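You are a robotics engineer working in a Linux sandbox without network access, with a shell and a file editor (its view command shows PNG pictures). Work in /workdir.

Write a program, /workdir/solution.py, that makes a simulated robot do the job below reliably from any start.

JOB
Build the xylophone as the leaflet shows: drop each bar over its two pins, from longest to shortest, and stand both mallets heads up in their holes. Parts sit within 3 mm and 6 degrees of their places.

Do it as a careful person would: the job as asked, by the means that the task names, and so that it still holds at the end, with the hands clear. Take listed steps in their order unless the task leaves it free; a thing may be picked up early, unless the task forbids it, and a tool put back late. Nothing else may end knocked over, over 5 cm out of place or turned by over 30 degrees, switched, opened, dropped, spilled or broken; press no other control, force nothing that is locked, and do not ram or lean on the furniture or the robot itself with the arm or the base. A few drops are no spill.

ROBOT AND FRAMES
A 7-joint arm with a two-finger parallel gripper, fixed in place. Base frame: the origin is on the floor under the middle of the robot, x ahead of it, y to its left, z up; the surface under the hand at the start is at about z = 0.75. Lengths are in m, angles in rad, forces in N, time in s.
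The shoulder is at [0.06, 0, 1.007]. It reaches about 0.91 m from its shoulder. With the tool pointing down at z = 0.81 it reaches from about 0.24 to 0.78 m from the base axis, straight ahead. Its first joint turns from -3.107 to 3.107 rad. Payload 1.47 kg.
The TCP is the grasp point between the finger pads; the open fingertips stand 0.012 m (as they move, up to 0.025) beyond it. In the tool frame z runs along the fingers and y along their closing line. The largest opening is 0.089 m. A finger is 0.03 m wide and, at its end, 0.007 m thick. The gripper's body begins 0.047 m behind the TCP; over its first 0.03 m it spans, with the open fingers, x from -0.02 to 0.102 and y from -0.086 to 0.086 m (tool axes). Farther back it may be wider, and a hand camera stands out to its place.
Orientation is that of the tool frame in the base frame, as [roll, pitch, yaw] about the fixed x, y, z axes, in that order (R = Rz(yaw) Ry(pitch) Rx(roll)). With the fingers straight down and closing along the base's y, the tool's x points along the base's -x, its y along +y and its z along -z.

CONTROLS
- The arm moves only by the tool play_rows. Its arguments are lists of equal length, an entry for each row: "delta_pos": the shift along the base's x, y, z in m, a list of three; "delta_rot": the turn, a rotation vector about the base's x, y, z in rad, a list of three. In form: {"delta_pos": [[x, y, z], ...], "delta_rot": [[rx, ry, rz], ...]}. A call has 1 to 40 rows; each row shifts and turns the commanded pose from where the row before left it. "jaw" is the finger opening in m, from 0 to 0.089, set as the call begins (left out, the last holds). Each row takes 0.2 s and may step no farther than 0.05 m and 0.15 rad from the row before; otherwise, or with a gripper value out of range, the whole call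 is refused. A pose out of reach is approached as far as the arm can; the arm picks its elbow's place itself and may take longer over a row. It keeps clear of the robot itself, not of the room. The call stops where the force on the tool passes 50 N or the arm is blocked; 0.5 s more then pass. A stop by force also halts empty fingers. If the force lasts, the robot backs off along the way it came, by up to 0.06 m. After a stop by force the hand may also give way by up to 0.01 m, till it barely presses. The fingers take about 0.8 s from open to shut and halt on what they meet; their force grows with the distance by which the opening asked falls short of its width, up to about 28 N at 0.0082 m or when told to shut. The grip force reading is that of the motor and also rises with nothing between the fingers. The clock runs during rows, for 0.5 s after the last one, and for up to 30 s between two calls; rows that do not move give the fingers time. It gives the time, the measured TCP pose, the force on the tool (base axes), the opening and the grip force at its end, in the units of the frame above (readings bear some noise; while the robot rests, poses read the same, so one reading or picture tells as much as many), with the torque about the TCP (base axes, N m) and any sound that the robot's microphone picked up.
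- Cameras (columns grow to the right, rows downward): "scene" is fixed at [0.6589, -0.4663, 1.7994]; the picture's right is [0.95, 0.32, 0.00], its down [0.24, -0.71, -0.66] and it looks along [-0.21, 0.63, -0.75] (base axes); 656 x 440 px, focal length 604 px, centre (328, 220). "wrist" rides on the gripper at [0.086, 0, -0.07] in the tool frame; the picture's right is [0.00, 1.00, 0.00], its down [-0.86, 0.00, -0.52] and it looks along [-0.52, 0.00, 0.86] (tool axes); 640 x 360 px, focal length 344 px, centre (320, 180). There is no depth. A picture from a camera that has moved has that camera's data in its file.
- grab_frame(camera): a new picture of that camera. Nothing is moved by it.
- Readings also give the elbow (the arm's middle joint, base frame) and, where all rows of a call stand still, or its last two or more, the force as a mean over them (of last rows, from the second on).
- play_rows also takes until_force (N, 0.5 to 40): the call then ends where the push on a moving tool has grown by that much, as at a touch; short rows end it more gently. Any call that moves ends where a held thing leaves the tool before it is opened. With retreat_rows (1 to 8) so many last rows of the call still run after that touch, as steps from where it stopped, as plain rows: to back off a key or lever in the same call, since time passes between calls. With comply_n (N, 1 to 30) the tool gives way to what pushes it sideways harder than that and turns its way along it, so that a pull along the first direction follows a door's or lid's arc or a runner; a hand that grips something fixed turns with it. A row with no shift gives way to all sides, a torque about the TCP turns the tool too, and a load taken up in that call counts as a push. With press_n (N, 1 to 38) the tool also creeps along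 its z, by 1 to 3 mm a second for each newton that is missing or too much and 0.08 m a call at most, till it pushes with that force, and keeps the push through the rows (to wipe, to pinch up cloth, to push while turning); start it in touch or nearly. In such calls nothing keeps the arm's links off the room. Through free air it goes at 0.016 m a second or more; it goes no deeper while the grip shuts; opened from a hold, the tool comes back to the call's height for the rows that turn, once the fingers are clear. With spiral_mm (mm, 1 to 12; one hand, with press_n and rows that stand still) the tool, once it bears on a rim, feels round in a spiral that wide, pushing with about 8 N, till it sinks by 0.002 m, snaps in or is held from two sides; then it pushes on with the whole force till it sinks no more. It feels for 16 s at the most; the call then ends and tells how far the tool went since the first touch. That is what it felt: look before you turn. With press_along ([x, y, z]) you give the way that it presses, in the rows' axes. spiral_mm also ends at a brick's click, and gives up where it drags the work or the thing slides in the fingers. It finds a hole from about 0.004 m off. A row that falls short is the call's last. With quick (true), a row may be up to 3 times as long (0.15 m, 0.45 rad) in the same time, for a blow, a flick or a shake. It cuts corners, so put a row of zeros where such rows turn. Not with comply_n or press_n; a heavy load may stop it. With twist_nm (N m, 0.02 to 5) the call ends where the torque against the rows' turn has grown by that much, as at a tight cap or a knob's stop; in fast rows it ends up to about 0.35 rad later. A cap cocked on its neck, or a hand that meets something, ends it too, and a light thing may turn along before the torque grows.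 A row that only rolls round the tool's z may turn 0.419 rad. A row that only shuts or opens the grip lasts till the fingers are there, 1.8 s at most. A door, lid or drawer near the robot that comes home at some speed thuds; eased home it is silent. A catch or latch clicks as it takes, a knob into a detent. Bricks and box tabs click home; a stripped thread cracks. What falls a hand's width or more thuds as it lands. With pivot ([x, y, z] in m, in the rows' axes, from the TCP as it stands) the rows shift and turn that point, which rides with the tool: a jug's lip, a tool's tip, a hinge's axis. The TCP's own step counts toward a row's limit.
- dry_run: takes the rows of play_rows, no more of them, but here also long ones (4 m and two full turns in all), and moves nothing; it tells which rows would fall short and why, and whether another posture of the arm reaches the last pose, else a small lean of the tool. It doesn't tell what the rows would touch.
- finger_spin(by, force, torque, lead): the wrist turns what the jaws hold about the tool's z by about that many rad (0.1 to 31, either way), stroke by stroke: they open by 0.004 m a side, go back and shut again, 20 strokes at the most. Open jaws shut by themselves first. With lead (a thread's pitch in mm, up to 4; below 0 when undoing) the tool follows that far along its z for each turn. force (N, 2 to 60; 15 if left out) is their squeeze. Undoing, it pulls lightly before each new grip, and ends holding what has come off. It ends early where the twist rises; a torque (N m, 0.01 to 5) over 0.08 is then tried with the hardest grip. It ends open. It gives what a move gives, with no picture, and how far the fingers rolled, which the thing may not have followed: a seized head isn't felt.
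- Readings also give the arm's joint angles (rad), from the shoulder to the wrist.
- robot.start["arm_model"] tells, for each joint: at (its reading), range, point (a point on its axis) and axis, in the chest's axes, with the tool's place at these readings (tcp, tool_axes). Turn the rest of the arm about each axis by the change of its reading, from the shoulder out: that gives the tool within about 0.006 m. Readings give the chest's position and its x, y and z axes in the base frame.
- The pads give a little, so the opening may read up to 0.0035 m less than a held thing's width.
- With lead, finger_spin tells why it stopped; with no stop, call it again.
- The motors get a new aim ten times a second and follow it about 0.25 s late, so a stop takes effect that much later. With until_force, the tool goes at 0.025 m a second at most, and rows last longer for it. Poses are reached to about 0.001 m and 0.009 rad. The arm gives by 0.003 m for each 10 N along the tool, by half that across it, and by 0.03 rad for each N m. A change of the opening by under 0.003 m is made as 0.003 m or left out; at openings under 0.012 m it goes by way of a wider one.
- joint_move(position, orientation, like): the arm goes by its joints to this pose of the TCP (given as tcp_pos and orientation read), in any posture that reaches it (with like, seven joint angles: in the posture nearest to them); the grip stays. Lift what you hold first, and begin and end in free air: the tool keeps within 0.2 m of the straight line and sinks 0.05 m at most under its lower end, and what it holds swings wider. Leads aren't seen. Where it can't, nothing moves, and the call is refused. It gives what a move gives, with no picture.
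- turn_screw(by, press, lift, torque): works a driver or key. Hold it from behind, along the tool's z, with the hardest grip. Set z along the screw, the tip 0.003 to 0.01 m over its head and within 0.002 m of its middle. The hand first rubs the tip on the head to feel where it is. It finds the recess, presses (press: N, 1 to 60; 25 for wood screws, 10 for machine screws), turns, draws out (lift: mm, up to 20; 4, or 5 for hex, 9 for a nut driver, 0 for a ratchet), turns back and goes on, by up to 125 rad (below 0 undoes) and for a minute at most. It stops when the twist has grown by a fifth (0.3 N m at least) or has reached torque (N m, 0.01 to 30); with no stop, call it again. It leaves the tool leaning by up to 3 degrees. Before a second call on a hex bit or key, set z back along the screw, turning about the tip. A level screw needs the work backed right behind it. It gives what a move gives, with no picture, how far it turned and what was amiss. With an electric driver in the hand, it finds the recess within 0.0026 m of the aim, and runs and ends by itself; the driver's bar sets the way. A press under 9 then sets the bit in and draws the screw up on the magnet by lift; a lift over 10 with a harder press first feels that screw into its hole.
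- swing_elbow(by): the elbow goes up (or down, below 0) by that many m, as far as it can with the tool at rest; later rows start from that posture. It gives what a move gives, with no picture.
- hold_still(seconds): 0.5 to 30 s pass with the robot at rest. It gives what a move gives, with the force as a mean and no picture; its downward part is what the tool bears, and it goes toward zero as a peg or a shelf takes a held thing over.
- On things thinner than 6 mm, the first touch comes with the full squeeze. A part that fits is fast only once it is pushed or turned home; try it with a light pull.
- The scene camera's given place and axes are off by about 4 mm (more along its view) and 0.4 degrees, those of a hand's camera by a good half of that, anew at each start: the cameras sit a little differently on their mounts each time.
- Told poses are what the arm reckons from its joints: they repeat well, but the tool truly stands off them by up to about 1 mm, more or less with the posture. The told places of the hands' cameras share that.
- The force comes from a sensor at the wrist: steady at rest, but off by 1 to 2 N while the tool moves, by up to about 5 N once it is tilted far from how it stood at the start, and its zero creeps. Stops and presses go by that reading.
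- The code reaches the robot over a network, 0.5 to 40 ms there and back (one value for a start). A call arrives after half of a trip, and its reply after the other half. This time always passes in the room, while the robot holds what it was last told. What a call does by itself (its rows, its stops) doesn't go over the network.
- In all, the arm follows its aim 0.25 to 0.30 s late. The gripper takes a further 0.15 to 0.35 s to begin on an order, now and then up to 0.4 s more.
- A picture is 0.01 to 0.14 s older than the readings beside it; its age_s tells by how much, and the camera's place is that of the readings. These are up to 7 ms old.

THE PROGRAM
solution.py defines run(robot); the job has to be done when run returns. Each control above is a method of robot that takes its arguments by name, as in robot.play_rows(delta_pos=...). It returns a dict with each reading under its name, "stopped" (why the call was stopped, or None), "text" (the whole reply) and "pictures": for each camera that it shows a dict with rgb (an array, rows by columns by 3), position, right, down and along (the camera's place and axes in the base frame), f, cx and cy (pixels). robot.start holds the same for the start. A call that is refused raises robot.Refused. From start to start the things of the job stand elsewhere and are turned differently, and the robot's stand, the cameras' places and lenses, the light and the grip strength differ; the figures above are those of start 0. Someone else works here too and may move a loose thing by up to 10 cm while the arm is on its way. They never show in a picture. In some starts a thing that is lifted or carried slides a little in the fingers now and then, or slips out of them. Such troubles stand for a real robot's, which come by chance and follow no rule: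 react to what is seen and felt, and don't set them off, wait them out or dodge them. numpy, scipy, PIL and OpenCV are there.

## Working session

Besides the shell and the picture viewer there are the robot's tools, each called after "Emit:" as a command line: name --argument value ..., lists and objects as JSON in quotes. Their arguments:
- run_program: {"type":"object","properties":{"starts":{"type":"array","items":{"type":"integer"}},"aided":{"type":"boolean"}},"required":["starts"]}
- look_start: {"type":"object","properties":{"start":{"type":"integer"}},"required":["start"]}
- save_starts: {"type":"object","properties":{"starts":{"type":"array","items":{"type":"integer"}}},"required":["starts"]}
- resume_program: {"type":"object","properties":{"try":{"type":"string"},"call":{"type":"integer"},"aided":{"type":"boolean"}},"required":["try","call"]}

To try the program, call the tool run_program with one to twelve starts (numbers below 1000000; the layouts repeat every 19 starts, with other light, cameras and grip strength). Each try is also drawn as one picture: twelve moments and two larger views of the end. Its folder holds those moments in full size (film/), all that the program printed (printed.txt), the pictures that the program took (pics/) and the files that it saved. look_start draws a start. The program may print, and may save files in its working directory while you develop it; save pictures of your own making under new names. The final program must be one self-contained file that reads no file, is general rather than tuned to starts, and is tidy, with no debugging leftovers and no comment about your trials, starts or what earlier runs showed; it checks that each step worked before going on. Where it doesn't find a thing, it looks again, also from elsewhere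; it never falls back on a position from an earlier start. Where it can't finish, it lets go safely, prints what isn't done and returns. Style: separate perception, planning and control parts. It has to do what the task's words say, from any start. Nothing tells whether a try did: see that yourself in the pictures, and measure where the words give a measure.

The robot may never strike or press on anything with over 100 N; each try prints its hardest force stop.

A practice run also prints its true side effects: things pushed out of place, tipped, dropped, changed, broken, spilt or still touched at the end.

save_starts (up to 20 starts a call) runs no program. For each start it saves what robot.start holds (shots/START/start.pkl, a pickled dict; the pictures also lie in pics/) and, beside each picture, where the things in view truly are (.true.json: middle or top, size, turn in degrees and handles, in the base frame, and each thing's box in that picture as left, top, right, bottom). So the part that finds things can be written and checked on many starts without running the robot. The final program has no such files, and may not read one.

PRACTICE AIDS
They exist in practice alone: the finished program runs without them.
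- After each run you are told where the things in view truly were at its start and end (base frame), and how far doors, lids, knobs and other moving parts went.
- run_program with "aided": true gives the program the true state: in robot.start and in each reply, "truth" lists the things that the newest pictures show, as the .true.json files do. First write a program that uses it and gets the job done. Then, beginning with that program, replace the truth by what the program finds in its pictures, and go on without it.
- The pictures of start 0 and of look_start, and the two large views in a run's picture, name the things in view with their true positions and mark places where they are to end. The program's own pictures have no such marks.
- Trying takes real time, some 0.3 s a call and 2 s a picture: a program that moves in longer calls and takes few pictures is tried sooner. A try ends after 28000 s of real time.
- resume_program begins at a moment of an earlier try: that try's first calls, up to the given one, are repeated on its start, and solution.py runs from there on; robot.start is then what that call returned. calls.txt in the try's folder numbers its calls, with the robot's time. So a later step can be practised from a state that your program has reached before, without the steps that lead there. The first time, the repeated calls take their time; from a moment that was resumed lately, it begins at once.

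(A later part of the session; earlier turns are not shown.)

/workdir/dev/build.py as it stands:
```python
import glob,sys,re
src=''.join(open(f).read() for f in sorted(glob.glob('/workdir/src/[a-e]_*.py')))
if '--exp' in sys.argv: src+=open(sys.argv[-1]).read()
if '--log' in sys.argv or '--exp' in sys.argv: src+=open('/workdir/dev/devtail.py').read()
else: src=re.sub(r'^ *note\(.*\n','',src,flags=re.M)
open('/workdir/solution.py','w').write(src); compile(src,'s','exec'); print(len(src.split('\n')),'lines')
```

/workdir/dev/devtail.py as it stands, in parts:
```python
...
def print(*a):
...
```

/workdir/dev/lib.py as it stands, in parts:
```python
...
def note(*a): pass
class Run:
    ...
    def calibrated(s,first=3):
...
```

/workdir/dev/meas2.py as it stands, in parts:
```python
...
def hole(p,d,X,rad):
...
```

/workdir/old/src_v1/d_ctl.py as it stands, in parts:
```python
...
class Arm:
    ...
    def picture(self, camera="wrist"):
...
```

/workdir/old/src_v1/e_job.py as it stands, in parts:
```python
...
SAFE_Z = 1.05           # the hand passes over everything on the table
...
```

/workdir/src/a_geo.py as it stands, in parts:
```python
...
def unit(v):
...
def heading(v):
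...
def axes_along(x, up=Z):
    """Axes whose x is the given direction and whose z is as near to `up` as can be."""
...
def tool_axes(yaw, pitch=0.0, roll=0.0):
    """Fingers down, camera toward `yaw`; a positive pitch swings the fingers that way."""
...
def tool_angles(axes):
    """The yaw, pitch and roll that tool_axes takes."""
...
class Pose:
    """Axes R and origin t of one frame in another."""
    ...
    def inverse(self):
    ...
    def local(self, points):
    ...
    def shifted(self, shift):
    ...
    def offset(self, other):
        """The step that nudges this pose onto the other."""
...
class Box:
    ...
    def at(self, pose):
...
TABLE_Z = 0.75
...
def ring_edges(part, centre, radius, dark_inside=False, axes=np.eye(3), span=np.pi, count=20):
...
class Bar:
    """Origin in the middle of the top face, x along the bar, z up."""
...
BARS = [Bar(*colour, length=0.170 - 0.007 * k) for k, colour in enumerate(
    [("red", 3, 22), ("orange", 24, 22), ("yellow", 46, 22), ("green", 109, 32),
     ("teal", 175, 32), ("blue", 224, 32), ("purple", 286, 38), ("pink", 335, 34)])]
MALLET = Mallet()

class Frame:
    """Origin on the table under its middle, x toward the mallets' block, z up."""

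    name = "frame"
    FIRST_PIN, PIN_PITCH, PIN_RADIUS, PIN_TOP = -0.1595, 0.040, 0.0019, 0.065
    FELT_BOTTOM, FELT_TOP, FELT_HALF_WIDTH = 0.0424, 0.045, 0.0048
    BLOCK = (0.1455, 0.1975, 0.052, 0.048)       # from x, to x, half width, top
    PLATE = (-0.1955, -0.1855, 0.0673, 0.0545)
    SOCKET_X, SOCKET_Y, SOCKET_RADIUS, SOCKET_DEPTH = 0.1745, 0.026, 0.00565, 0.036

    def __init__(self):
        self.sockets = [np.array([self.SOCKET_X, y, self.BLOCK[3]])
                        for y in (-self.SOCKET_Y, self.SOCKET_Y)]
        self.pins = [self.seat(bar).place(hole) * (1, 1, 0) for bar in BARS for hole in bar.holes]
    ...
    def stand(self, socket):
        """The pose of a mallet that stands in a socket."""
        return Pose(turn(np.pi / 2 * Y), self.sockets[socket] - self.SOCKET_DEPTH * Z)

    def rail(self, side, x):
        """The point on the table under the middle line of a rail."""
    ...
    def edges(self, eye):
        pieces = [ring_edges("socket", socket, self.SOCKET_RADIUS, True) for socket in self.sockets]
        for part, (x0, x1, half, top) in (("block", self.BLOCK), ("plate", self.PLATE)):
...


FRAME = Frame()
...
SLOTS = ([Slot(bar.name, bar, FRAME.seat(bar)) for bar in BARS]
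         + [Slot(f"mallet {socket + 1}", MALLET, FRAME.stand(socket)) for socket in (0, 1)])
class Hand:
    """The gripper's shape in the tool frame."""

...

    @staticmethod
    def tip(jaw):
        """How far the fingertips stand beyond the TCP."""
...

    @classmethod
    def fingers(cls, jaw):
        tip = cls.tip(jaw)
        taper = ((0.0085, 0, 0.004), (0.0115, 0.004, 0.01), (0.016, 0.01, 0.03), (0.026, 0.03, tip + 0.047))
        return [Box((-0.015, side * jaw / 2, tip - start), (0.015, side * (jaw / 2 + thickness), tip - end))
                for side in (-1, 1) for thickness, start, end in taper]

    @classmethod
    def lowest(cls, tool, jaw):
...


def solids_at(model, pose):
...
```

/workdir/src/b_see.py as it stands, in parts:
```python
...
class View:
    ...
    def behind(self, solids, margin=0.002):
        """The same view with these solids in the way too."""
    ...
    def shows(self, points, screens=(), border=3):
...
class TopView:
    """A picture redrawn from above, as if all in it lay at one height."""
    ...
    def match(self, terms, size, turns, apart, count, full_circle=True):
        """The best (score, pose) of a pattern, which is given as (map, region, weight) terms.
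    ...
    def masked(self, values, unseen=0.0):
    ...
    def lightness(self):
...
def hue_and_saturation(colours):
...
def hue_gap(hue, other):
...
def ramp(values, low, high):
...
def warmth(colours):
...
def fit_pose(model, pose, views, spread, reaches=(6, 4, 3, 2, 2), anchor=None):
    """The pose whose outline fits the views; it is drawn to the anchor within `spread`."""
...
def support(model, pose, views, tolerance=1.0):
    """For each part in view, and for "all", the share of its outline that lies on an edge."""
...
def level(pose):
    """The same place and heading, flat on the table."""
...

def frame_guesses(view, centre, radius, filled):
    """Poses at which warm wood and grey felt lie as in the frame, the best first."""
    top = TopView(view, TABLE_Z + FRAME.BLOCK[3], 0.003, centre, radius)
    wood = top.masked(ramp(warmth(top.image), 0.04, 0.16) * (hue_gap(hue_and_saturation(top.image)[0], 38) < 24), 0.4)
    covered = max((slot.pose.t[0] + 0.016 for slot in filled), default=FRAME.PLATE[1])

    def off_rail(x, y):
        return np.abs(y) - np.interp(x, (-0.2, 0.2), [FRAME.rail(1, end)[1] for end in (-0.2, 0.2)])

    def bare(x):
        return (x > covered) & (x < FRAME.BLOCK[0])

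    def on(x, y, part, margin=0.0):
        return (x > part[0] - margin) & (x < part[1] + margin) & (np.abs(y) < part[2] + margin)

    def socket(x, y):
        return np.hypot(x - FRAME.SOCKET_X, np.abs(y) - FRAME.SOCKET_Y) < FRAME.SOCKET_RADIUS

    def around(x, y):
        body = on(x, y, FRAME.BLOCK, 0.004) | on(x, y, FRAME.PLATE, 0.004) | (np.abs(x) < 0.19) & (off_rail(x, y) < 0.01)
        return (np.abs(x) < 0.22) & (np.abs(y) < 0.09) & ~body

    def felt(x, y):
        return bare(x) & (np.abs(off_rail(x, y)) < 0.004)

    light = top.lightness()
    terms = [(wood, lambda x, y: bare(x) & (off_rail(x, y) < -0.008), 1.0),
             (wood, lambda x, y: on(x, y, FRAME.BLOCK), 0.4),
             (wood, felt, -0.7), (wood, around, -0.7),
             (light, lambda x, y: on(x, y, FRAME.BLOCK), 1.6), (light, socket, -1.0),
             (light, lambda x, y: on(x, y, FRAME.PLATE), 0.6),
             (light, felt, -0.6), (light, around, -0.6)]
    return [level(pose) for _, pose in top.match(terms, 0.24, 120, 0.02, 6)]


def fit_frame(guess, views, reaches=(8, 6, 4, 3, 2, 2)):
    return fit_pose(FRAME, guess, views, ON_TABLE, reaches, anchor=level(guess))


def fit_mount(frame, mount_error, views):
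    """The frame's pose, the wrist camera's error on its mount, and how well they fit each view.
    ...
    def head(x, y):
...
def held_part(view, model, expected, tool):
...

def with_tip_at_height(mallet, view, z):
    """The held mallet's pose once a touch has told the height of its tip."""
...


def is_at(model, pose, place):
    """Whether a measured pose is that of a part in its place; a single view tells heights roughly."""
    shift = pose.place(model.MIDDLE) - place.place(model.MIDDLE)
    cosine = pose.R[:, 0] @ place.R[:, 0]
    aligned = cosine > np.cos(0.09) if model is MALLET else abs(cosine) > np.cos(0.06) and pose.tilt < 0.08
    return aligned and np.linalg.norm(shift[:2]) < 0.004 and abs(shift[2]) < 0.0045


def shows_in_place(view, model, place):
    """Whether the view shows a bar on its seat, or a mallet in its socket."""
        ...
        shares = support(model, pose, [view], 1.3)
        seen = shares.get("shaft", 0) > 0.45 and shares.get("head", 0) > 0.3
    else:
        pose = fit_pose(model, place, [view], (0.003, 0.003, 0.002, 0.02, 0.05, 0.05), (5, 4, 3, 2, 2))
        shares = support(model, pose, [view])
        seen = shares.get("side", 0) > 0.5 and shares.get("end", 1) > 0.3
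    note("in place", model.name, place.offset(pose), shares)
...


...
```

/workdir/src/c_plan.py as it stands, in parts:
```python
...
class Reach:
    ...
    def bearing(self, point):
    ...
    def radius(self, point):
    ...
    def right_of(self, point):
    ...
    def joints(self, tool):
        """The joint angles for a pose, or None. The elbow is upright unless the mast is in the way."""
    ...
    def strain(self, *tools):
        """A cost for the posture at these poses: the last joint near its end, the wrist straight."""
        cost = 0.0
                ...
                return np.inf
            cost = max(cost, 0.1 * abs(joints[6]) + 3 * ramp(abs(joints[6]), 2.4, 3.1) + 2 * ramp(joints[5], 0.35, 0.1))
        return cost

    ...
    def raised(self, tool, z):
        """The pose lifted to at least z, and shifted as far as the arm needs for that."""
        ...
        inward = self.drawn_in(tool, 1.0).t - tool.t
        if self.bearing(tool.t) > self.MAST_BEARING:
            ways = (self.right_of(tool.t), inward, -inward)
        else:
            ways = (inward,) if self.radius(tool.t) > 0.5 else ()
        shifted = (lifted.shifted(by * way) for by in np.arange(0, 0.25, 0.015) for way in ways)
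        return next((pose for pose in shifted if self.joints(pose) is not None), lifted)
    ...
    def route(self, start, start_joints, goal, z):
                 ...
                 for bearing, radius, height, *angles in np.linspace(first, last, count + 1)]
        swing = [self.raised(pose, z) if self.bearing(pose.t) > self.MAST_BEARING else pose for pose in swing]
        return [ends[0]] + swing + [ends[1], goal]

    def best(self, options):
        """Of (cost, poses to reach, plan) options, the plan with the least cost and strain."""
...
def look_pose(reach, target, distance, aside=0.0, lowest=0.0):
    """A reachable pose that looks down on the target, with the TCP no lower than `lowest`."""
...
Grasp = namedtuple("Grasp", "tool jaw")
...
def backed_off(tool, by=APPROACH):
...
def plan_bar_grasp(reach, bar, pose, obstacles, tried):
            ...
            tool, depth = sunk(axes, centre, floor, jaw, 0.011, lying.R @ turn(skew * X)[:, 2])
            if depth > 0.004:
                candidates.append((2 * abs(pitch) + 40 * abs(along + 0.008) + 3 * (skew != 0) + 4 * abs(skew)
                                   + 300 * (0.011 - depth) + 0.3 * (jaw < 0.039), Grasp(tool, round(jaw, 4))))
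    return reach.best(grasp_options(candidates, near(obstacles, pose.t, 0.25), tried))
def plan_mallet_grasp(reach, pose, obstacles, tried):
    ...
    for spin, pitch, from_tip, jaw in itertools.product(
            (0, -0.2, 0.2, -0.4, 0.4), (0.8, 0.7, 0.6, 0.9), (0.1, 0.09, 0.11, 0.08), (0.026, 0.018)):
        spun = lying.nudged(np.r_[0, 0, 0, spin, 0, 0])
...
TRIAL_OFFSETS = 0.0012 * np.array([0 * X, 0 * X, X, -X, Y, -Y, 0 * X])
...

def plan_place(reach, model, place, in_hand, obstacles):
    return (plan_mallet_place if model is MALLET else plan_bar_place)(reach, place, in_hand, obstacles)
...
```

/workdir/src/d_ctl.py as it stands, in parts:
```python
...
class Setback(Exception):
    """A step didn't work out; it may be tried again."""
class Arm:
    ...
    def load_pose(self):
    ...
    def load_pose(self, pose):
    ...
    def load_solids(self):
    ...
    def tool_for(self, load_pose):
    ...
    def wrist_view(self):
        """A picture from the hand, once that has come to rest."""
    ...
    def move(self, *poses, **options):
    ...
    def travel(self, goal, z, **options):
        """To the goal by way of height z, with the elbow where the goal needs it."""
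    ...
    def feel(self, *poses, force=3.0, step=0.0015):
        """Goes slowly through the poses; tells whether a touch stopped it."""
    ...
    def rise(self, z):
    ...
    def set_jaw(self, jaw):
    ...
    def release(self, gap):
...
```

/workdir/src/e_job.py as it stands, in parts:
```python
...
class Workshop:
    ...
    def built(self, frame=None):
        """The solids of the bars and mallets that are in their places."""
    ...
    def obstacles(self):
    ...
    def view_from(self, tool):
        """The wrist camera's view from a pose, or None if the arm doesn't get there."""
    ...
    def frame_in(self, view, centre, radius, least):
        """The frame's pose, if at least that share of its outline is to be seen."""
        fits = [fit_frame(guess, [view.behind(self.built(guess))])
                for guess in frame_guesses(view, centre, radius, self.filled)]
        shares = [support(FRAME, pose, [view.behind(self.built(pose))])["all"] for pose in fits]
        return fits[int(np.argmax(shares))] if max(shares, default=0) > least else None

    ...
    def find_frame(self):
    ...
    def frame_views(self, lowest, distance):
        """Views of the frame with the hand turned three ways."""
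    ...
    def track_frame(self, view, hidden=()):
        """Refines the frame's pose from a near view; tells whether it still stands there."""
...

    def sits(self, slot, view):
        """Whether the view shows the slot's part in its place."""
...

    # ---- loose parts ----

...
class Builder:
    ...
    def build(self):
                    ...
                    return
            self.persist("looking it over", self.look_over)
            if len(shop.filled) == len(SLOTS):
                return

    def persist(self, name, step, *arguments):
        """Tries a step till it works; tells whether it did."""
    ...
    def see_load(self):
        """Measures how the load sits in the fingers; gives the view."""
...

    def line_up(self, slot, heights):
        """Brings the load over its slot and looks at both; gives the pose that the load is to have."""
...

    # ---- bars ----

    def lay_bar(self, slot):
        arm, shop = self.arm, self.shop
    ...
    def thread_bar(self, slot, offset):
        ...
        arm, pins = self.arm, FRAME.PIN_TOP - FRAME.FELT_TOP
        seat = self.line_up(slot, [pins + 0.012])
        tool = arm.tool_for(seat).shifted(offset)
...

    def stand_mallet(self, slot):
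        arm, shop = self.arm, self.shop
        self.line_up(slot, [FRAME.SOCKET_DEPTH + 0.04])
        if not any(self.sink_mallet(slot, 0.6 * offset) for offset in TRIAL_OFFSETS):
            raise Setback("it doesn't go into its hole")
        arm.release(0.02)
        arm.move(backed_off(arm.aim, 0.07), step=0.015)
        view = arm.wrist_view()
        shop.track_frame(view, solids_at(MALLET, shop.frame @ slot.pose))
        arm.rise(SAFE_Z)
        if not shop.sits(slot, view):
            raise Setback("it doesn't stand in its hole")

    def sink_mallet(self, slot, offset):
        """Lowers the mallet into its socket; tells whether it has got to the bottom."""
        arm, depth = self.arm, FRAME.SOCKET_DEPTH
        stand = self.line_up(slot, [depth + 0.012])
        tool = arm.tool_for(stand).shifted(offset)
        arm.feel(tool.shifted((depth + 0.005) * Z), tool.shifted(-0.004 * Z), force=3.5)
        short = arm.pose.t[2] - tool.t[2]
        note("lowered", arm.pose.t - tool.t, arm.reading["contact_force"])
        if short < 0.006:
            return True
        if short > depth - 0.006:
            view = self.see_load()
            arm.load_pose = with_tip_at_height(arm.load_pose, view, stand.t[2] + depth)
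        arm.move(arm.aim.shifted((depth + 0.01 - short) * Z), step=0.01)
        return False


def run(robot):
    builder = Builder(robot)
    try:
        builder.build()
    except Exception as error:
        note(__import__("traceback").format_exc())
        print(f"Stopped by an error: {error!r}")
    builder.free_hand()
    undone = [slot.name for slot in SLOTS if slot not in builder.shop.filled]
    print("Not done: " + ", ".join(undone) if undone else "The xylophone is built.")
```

View /tmp/m.png

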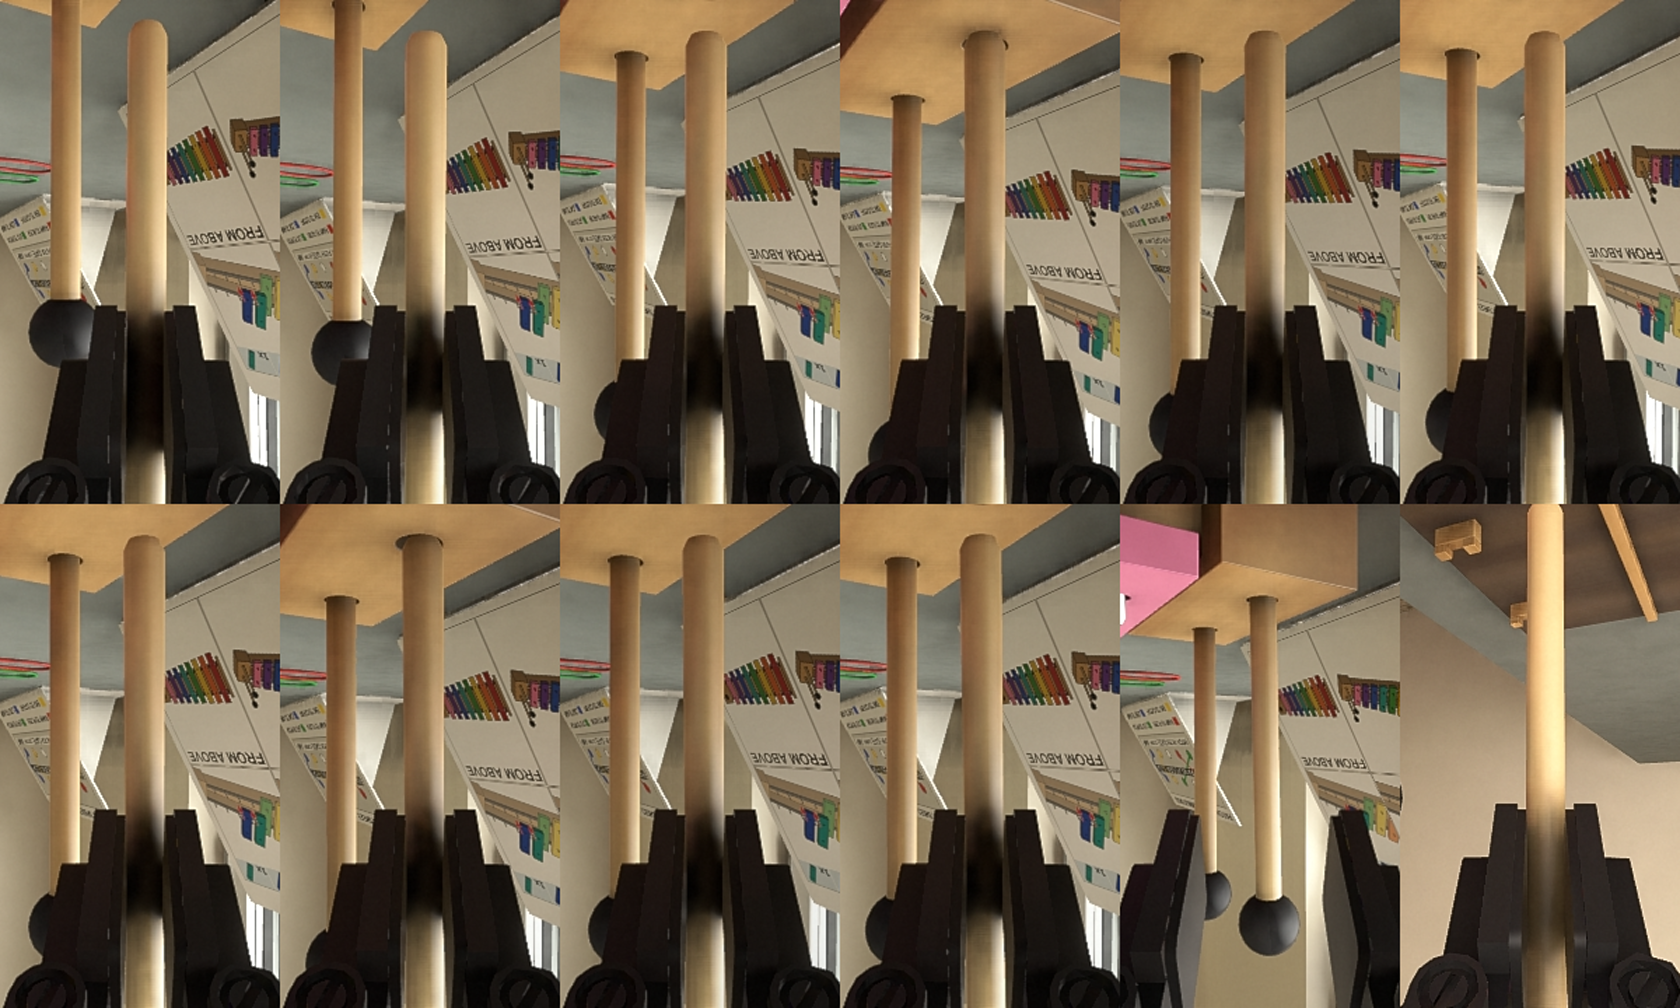

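```bash
cd /workdir && python3 - <<'E'
p='src/a_geo.py'; s=open(p).read()
s=s.replace('''class Frame:
''','''class Socket:
    """A mallet's hole; the origin is in the middle of its rim."""

    RADIUS, DEPTH = 0.00565, 0.036
    screens = []

    def edges(self, eye, centre=0 * X):
        return ring_edges("socket", centre, self.RADIUS, dark_inside=True)


SOCKET = Socket()


class Frame:
''')
s=s.replace("    SOCKET_X, SOCKET_Y, SOCKET_RADIUS, SOCKET_DEPTH = 0.1745, 0.026, 0.00565, 0.036\n","    SOCKET_X, SOCKET_Y = 0.1745, 0.026\n")
s=s.replace("self.SOCKET_DEPTH * Z","SOCKET.DEPTH * Z")
s=s.replace('''[ring_edges("socket", socket, self.SOCKET_RADIUS, True) for socket in self.sockets]''','''[SOCKET.edges(eye, socket) for socket in self.sockets]''')
s=s.replace('''    @staticmethod
    def tip(jaw):''','''    @classmethod
    def view_margin(cls, point):
        """The angle by which a point in front of the fingers stays inside the wrist camera's picture."""
        seen = cls.CAMERA.local(point)
        return 0.48 - abs(np.arctan2(seen[1], seen[2]))

    @staticmethod
    def tip(jaw):''')
open(p,'w').write(s)

p='src/b_see.py'; s=open(p).read()
a=s.index('def frame_guesses'); b=s.index('def fit_frame')
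s=s[:a]+'''def frame_guesses(view, centre, radius, filled):
    """Poses at which warm wood, grey felt and the seated bars' colours lie as on the frame."""
    top = TopView(view, TABLE_Z + FRAME.BLOCK[3] + (0.006 if filled else 0), 0.003, centre, radius)
    hue, saturation = hue_and_saturation(top.image)
    wood = top.masked(ramp(warmth(top.image), 0.04, 0.16) * (hue_gap(hue, 38) < 24), 0.4)
    light = top.lightness()
    seated = [slot for slot in filled if slot.model is not MALLET]
    covered = max((slot.pose.t[0] + 0.016 for slot in seated), default=FRAME.PLATE[1])

    def off_rail(x, y):
        return np.abs(y) - np.interp(x, (-0.2, 0.2), [FRAME.rail(1, end)[1] for end in (-0.2, 0.2)])

    def bare(x):
        return (x > covered) & (x < FRAME.BLOCK[0])

    def on(x, y, part, margin=0.0):
        return (x > part[0] - margin) & (x < part[1] + margin) & (np.abs(y) < part[2] + margin)

    def socket(x, y):
        return np.hypot(x - FRAME.SOCKET_X, np.abs(y) - FRAME.SOCKET_Y) < SOCKET.RADIUS

    def around(x, y):
        body = on(x, y, FRAME.BLOCK, 0.004) | on(x, y, FRAME.PLATE, 0.004) | (np.abs(x) < 0.19) & (off_rail(x, y) < 0.01)
        return (np.abs(x) < 0.22) & (np.abs(y) < 0.09) & ~body & ~on(x, y, (FRAME.PLATE[1], covered, 0.09))

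    def felt(x, y):
        return bare(x) & (np.abs(off_rail(x, y)) < 0.004)

    def under(slot):
        return lambda x, y: (np.abs(x - slot.pose.t[0]) < Bar.WIDTH / 2) & (np.abs(y) < slot.model.length / 2)

    share = 1 - len(seated) / len(BARS)
    terms = [(wood, lambda x, y: bare(x) & (off_rail(x, y) < -0.008), share),
             (wood, felt, -0.7 * share), (light, felt, -0.6 * share),
             (wood, lambda x, y: on(x, y, FRAME.BLOCK), 0.4),
             (light, lambda x, y: on(x, y, FRAME.BLOCK), 1.0 + 0.6 * share), (light, socket, -1.0),
             (light, lambda x, y: on(x, y, FRAME.PLATE), 0.6),
             (wood, around, -0.7), (light, around, -0.6)]
    for wave in (np.cos, np.sin):
        tint = top.masked(wave(np.radians(hue)) * ramp(saturation, 0.15, 0.4))
        terms += [(tint, under(slot), 0.35 * wave(np.radians(slot.model.hue))) for slot in seated]
    return [level(pose) for _, pose in top.match(terms, 0.24, 120, 0.02, 6)]


'''+s[b:]
a=s.index('def with_tip_at_height'); b=s.index('def is_at')
s=s[:a]+'''def with_tip_at_height(mallet, view, z, tool):
    """The held mallet's pose once a touch has told the height of its tip."""
    eye = view.camera.t
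    tip = eye + (mallet.t - eye) * (z - eye[2]) / (mallet.t[2] - eye[2])
    pinched = mallet.place(mallet.local(tool.t) * X)
    return Pose(axes_along(tip - pinched, mallet.R[:, 2]), tip)


def socket_centre(view, expected):
    """The middle of a socket's rim, which lies near the expected point and at its height."""
    pose = fit_pose(SOCKET, Pose(t=expected), [view], (0.004, 0.004) + (1e-5,) * 4, (8, 5, 3, 2, 2))
    note("socket", pose.t - expected, support(SOCKET, pose, [view]))
    return pose.t if support(SOCKET, pose, [view]).get("socket", 0) > 0.5 else expected


def lean_of(views, stand):
    """How far the head of a standing mallet is off upright, as a vector."""
    pose = fit_pose(MALLET, stand, views, (0.0005, 0.0007, 0.0007, 1e-4, 0.05, 0.05), (14, 10, 6, 3, 2, 2))
    note("lean", stand.offset(pose), support(MALLET, pose, views))
    return (pose.place(MALLET.HEAD) - stand.place(MALLET.HEAD)) * (1, 1, 0)


'''+s[b:]
s=s.replace('''    cosine = pose.R[:, 0] @ place.R[:, 0]
    aligned = cosine > np.cos(0.09) if model is MALLET else abs(cosine) > np.cos(0.06) and pose.tilt < 0.08
    return aligned and np.linalg.norm(shift[:2]) < 0.004 and abs(shift[2]) < 0.0045
''','''    cosine = pose.R[:, 0] @ place.R[:, 0]
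    if model is MALLET:
        return cosine > np.cos(0.1) and np.linalg.norm(shift) < 0.008
    return abs(cosine) > np.cos(0.06) and pose.tilt < 0.08 and np.all(np.abs(shift) < (0.0035, 0.0035, 0.0045))
''')
s=s.replace('''shares.get("shaft", 0) > 0.45 and shares.get("head", 0) > 0.3
    else''','''shares.get("shaft", 0) > 0.68 and shares.get("head", 0) > 0.5
    else''')
s=s.replace('''shares.get("side", 0) > 0.5 and shares.get("end", 1) > 0.3''','''shares.get("side", 0) > 0.65 and shares.get("end", 1) > 0.45''')
open(p,'w').write(s)

p='src/c_plan.py'; s=open(p).read()
s=s.replace('''        if self.bearing(tool.t) > self.MAST_BEARING:
            ways = (self.right_of(tool.t), inward, -inward)
        else:
            ways = (inward,) if self.radius(tool.t) > 0.5 else ()
''','''        ways = (self.right_of(tool.t), inward, -inward) if self.bearing(tool.t) > self.MAST_BEARING else (inward,)
''')
s=s.replace('''        swing = [self.raised(pose, z) if self.bearing(pose.t) > self.MAST_BEARING else pose for pose in swing]
        return [ends[0]] + swing + [ends[1], goal]''','''        return [ends[0]] + [self.raised(pose, z) for pose in swing] + [ends[1], goal]''')
s=s.replace('''        """A cost for the posture at these poses: the last joint near its end, the wrist straight."""''','''        """A cost for the posture at these poses: the last joint near its end, the wrist or the elbow straight."""''')
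s=s.replace('''            cost = max(cost, 0.1 * abs(joints[6]) + 3 * ramp(abs(joints[6]), 2.4, 3.1) + 2 * ramp(joints[5], 0.35, 0.1))''','''            cost = max(cost, 0.1 * abs(joints[6]) + 3 * ramp(abs(joints[6]), 2.4, 3.1)
                       + 2 * ramp(joints[5], 0.35, 0.1) + 0.5 * ramp(joints[3], 0.8, 0.5))''')
s=s.replace('''(0.8, 0.7, 0.6, 0.9), (0.1, 0.09, 0.11, 0.08), (0.026, 0.018)):''','''(0.8, 0.7, 0.6, 0.9), (0.1, 0.09, 0.11, 0.08), (0.026, 0.018)):''')
s=s.replace('''        if depth > 0.004:
            candidates.append((3 * abs(spin) + 4 * abs(pitch - 0.8) + 40 * abs(from_tip - 0.1)
                               + 200 * (0.015 - depth) + 0.3 * (jaw < 0.02), Grasp(tool, jaw)))''','''        margin = Hand.view_margin(tool.local(pose.t))
        if depth > 0.004 and margin > 0.07:
            candidates.append((3 * abs(spin) + 4 * abs(pitch - 0.8) + 30 * abs(from_tip - 0.1) + 2 * ramp(margin, 0.17, 0.07)
                               + 200 * (0.015 - depth) + 0.3 * (jaw < 0.02), Grasp(tool, jaw)))''')
s=s.replace('''def plan_place(''','''def plan_righting(reach, head, lean):
    """The tool pose at which the fingertips close on a mallet's head along its lean."""
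    options = []
    for side, pitch, roll in itertools.product((-1, 1), (0, 0.25, -0.25, 0.5, -0.5), (0, 0.2, -0.2, 0.35, -0.35)):
        axes = tool_axes(heading(lean) + side * np.pi / 2, pitch, roll)
        tool = Pose(axes, head - (Hand.tip(0.03) - 0.005) * axes[:, 2])
        options.append((abs(pitch) + 3 * abs(roll), (tool, backed_off(tool, 0.03)), tool))
    return reach.best(options)


def plan_place(''')
open(p,'w').write(s)

p='src/b_see.py'; s=open(p).read()
s=s.replace("FRAME.SOCKET_RADIUS","SOCKET.RADIUS")
open(p,'w').write(s)

p='src/e_job.py'; s=open(p).read()
s=s.replace('''        fits = [fit_frame(guess, [view.behind(self.built(guess))])
                for guess in frame_guesses(view, centre, radius, self.filled)]
''','''        guesses = ([self.frame] if self.frame else []) + frame_guesses(view, centre, radius, self.filled)
        fits = [fit_frame(guess, [view.behind(self.built(guess))]) for guess in guesses]
''')
s=s.replace('''        return fits[int(np.argmax(shares))] if max''','''        note("frame", np.array(shares))
        return fits[int(np.argmax(shares))] if max''')
a=s.index('    def sits(self'); b=s.index('    # ---- loose parts ----')
s=s[:a]+'''    def around(self, slot, view):
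        """The view with the block and the other mallet in the way of the slot's part."""
        others = [box for other in self.filled if other is not slot and other.model is MALLET
                  for box in solids_at(MALLET, self.frame @ other.pose)]
        return view.behind([FRAME.screens[0].at(self.frame), *others], 0)

    def sits(self, slot, view):
        """Whether the view shows the slot's part in its place."""
        return shows_in_place(self.around(slot, view), slot.model, self.frame @ slot.pose)

    def missing(self, slots):
        """Those of the slots whose parts aren't seen in their places from any side."""
        self.find_frame()
        for view in self.frame_views(SAFE_Z, 0.38):
            self.track_frame(view)
            slots = [slot for slot in slots if not self.sits(slot, view)]
            if not slots:
                break
        return slots

    def leans(self):
        """For each standing mallet, how far its head is off upright."""
        middle = self.frame.place((FRAME.SOCKET_X, 0, 0.1))
        views = [self.view_from(look_pose(self.reach, middle, 0.24, aside, SAFE_Z)) for aside in (0.08, -0.08)]
        views = [view for view in views if view and self.track_frame(view)]
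        if not views:
            raise Setback("the mallets aren't to be seen")
        return [(slot, lean_of([self.around(slot, view) for view in views], self.frame @ slot.pose))
                for slot in self.filled if slot.model is MALLET]

'''+s[b:]
s=s.replace('''            self.persist("looking it over", self.look_over)
            if len(shop.filled) == len(SLOTS):
                return
''','''            self.persist("looking it over", self.look_over)
            if len(shop.filled) == len(SLOTS):
                self.persist("setting the mallets upright", self.right_mallets)
                return
''')
a=s.index('    def line_up(self'); b=s.index('    # ---- bars ----\n\n    def lay_bar')
s=s[:a]+'''    def line_up(self, slot, height):
        """Brings the load that high over its slot and looks at both; gives the pose that it is to have."""
        arm, shop = self.arm, self.shop
        for _ in range(3):
            goal = plan_place(self.reach, slot.model, shop.frame @ slot.pose, arm.in_hand, shop.obstacles())
            if goal is None:
                raise Setback("its place is out of reach")
            note("place", np.degrees(tool_angles(arm.tool_for(goal).R)))
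            place, hover = shop.frame.inverse() @ goal, arm.tool_for(goal).shifted(height * Z)
            step = arm.aim.offset(hover)
            if np.linalg.norm(step[:3]) > 0.025 or np.linalg.norm(step[3:]) > 0.3:
                arm.travel(self.reach.raised(hover, shop.travel_z), shop.travel_z)
            if arm.feel(hover, force=6, step=0.005):
                note("touched on the way down", arm.pose.t - hover.t)
                arm.move(arm.aim.shifted(0.012 * Z))
            if shop.track_frame(self.see_load(), arm.load_solids()):
                return shop.frame @ place
            shop.find_frame()
        raise Setback("the frame isn't where it was seen")

'''+s[b:]
s=s.replace("self.line_up(slot, [pins + 0.012])","self.line_up(slot, pins + 0.012)")
a=s.index('    def stand_mallet(self'); b=s.index('def run(robot)')
s=s[:a]+'''    def stand_mallet(self, slot):
        arm, shop = self.arm, self.shop
        if not any(self.sink_mallet(slot, 0.6 * offset) for offset in TRIAL_OFFSETS):
            raise Setback("it doesn't go into its hole")
        arm.release(0.02)
        arm.move(backed_off(arm.aim, 0.07), step=0.015)
        view = arm.wrist_view()
        shop.track_frame(view, solids_at(MALLET, shop.frame @ slot.pose))
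        arm.rise(SAFE_Z)
        if not shop.sits(slot, view):
            raise Setback("it doesn't stand in its hole")

    def sink_mallet(self, slot, offset):
        """Lowers the mallet into its socket; tells whether it is well inside."""
        arm = self.arm
        stand = self.touch_block(self.line_up(slot, SOCKET.DEPTH + 0.012))
        tool = arm.tool_for(stand).shifted(offset)
        arm.move(arm.aim.shifted(0.004 * Z), tool.shifted((SOCKET.DEPTH + 0.004) * Z), step=0.005)
        arm.feel(tool.shifted(0.006 * Z), force=8)
        if arm.pose.t[2] - tool.t[2] < 0.008:
            arm.feel(tool.shifted(-0.004 * Z), force=4, step=0.001)
        note("lowered", arm.pose.t - tool.t, arm.reading["contact_force"])
        if arm.pose.t[2] - tool.t[2] < SOCKET.DEPTH / 2:
            return True
        arm.move(tool.shifted((SOCKET.DEPTH + 0.012) * Z), step=0.01)
        return False

    def touch_block(self, stand):
        """Rests the tip beside the socket, where one picture shows just how far apart they are.

        Gives the pose of the mallet in that socket.
        """
        arm, rim = self.arm, stand.t + SOCKET.DEPTH * Z
        across = unit(arm.tool_for(stand).R[:, 1] * (1, 1, 0))
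        outward = rim - self.shop.frame.place(FRAME.SOCKET_X * X)
        beside = arm.tool_for(stand).shifted(np.copysign(0.014, across @ outward) * across + SOCKET.DEPTH * Z)
        if not arm.feel(beside.shifted(0.009 * Z), step=0.004):
            if not arm.feel(beside.shifted(-0.01 * Z), step=0.001):
                raise Setback("its tip doesn't meet the block")
        note("probe", arm.pose.t - beside.t)
        view = arm.wrist_view()
        held = held_part(view, MALLET, arm.load_pose, arm.pose)
        note("at the touch", held and arm.load_pose.offset(held))
        note("by the touch", arm.load_pose.offset(with_tip_at_height(held or arm.load_pose, view, rim[2], arm.pose)))
        arm.load_pose = with_tip_at_height(held or arm.load_pose, view, rim[2], arm.pose)
        return stand.shifted(socket_centre(view.behind(arm.load_solids(), 0), rim) - rim)

    def right_mallets(self):
        """Brings a mallet that leans in its socket upright, by closing the fingers round its head."""
        arm, shop = self.arm, self.shop
        for _ in range(3):
            slot, lean = max(shop.leans(), key=lambda entry: np.linalg.norm(entry[1]))
            if np.linalg.norm(lean) < 0.003:
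                return
            tool = plan_righting(self.reach, (shop.frame @ slot.pose).place(MALLET.HEAD), lean)
            if tool is None:
                break
            arm.travel(backed_off(tool, 0.03), SAFE_Z, jaw=0.046)
            if not arm.feel(tool):
                arm.set_jaw(2 * MALLET.HEAD_RADIUS + 0.001)
                arm.set_jaw(0.036)
            arm.move(backed_off(tool, 0.03), step=0.01)
            arm.rise(SAFE_Z)
        print("A mallet leans a little in its hole.")


'''+s[b:]
open(p,'w').write(s)
E
grep -n "SOCKET_DEPTH\|SOCKET_RADIUS" src/*.py; python3 dev/build.py --log
cat > dev/t8.py <<'E'
# frame finding with bars on, offline
exec(open('dev/lib.py').read())
def test(name,ps,nfill):
    r=Run(name); r.calibrated()
    for p in ps:
        v=r.view(p,r.mount); filled=SLOTS[:nfill]; scene=r.pics[p-1][0]=='scene'
        if not scene and not v.shows(r.frame.t[None]+.05*Z,border=40)[0]: continue
        t0=time.time()
        G=frame_guesses(v,np.array([.06,0,1]) if scene else r.frame.t+[.05,-.04,0],0.9 if scene else .4,filled)
        B=lambda f:v.behind([b for s in filled for b in solids_at(s.model,f@s.pose)])
        F=[fit_frame(g,[B(g)]) for g in G]
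        print(name,p,r.pics[p-1][0],[(round(float(np.linalg.norm(r.frame.offset(f)[:2]))*1e3,1),round(float(np.degrees(r.frame.offset(f)[5])),1),round(float(support(FRAME,f,[B(f)])['all']),2)) for f in F[:4]],round(time.time()-t0,1))
test('011_start2',range(93,104),10)
test('011_start6',range(112,120),10)
test('011_start3',range(179,186),9)
test('011_start1',(17,),1); test('011_start1',(33,),3); test('011_start1',(85,87,92,93,94),9)
E
python3 dev/t8.py
```

```text
1845 lines
011_start2 93 wrist [(0.6, 0.1, 0.89), (16.9, 0.1, 0.44), (24.3, 4.6, 0.2), (31.2, -0.4, 0.4)] 2.6
011_start2 94 scene [(336.7, 104.5, 0.17), (318.5, 115.0, 0.21), (226.0, 130.5, 0.24), (304.6, 119.9, 0.16)] 6.8
011_start2 95 wrist [(0.9, 0.1, 0.93), (15.8, -4.3, 0.19), (29.0, 0.0, 0.43), (33.9, 0.8, 0.39)] 2.6
011_start2 96 scene [(322.8, 110.0, 0.3), (341.0, 102.4, 0.16), (307.0, 120.3, 0.18), (225.9, 130.4, 0.25)] 6.4
011_start2 98 scene [(319.9, 111.0, 0.23), (339.7, 103.3, 0.18), (225.0, 130.2, 0.29), (306.4, 119.9, 0.16)] 6.9
011_start2 99 wrist [(1.1, 0.1, 0.91), (23.0, 10.7, 0.14), (19.7, 6.1, 0.24), (36.5, 20.3, 0.11)] 2.6
011_start2 100 scene [(314.8, 114.3, 0.15), (338.5, 104.2, 0.15), (225.4, 130.2, 0.27), (284.3, 107.8, 0.34)] 6.5
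011_start2 102 scene [(12.6, -0.1, 0.83), (314.2, 118.3, 0.17), (341.3, 102.9, 0.15), (225.1, 130.3, 0.27)] 7.0
011_start2 103 wrist [(1.6, -0.3, 0.92), (14.8, 4.9, 0.34), (27.2, -8.6, 0.31), (33.7, 10.7, 0.29)] 2.6
011_start6 112 wrist [(0.5, 0.1, 0.89), (15.1, -5.0, 0.26), (26.9, -0.6, 0.38), (34.1, 0.8, 0.37)] 2.6
011_start6 113 scene [(12.5, 0.1, 0.82), (29.3, -7.5, 0.48), (18.3, 6.8, 0.45), (2.5, 1.7, 0.55)] 6.7
011_start6 114 wrist [(0.5, 0.1, 0.76), (23.7, -0.7, 0.35), (13.1, 0.2, 0.44), (32.6, 0.4, 0.36)] 2.6
011_start6 115 scene [(12.5, 0.1, 0.83), (27.8, -7.0, 0.5), (18.3, 6.7, 0.47), (2.7, 1.6, 0.55)] 6.6
011_start6 116 wrist [(1.6, -0.4, 0.89), (20.7, -5.9, 0.23), (40.8, -2.2, 0.38), (1.6, 0.7, 0.87)] 2.6
011_start6 117 scene [(12.6, 0.1, 0.83), (28.8, -7.3, 0.51), (18.0, 6.7, 0.45), (2.7, 1.5, 0.59)] 6.4
011_start6 118 wrist [(0.3, 0.1, 0.84), (19.5, 6.1, 0.21), (15.6, -5.2, 0.23), (24.1, -0.5, 0.27)] 2.5
011_start6 119 scene [(12.7, 0.1, 0.74), (18.1, -6.0, 0.44), (31.3, -7.9, 0.4), (17.2, -10.4, 0.4)] 6.7
011_start3 179 wrist [(0.8, -0.2, 0.76), (15.4, -0.1, 0.3), (15.6, -1.0, 0.29), (40.8, 2.0, 0.25)] 2.7
011_start3 180 scene [(7.0, 0.1, 0.97), (9.8, 5.5, 0.48), (27.9, -6.9, 0.48), (30.6, 12.4, 0.33)] 6.4
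011_start3 183 scene [(7.1, 0.1, 0.96), (5.1, 0.9, 0.91), (27.4, -6.5, 0.5), (21.2, 9.4, 0.43)] 6.6
011_start3 185 scene [(7.0, 0.1, 0.96), (5.0, 0.9, 0.91), (27.9, -6.8, 0.47), (21.8, 9.6, 0.43)] 6.9
011_start1 17 scene [(8.5, 2.3, 0.53), (21.9, 179.4, 0.37), (302.9, 148.9, 0.24), (8.2, -1.2, 0.63)] 6.7
011_start1 33 scene [(7.7, -0.2, 0.75), (25.2, -7.0, 0.32), (39.1, 1.0, 0.42), (85.6, 176.6, 0.36)] 6.7
011_start1 85 wrist [(0.9, -0.2, 0.85), (13.8, 4.6, 0.25), (21.8, -7.0, 0.31), (34.6, 11.6, 0.2)] 2.6
011_start1 87 wrist [(0.9, -0.2, 0.81), (14.1, 4.5, 0.25), (22.9, -7.5, 0.28), (31.8, 10.5, 0.16)] 2.6
011_start1 92 wrist [(0.7, -0.2, 0.9), (14.5, 4.7, 0.25), (22.1, -7.2, 0.27), (33.2, 11.0, 0.2)] 2.6
011_start1 93 wrist [(0.5, -0.1, 0.88), (16.9, 5.7, 0.36), (11.6, -3.8, 0.42), (24.8, -0.5, 0.25)] 2.6
011_start1 94 wrist [(0.5, 0.0, 0.87), (18.0, 5.8, 0.23), (19.4, -6.3, 0.26), (44.0, 2.6, 0.22)] 2.6
```

```bash
cd /workdir && ls && wc -l src/*.py solution.py
```

```text
dev
old
pics
runs
shots
solution.py
src
start0
   332 src/a_geo.py
   558 src/b_see.py
   327 src/c_plan.py
   135 src/d_ctl.py
   447 src/e_job.py
  1844 solution.py
  3643 total
```

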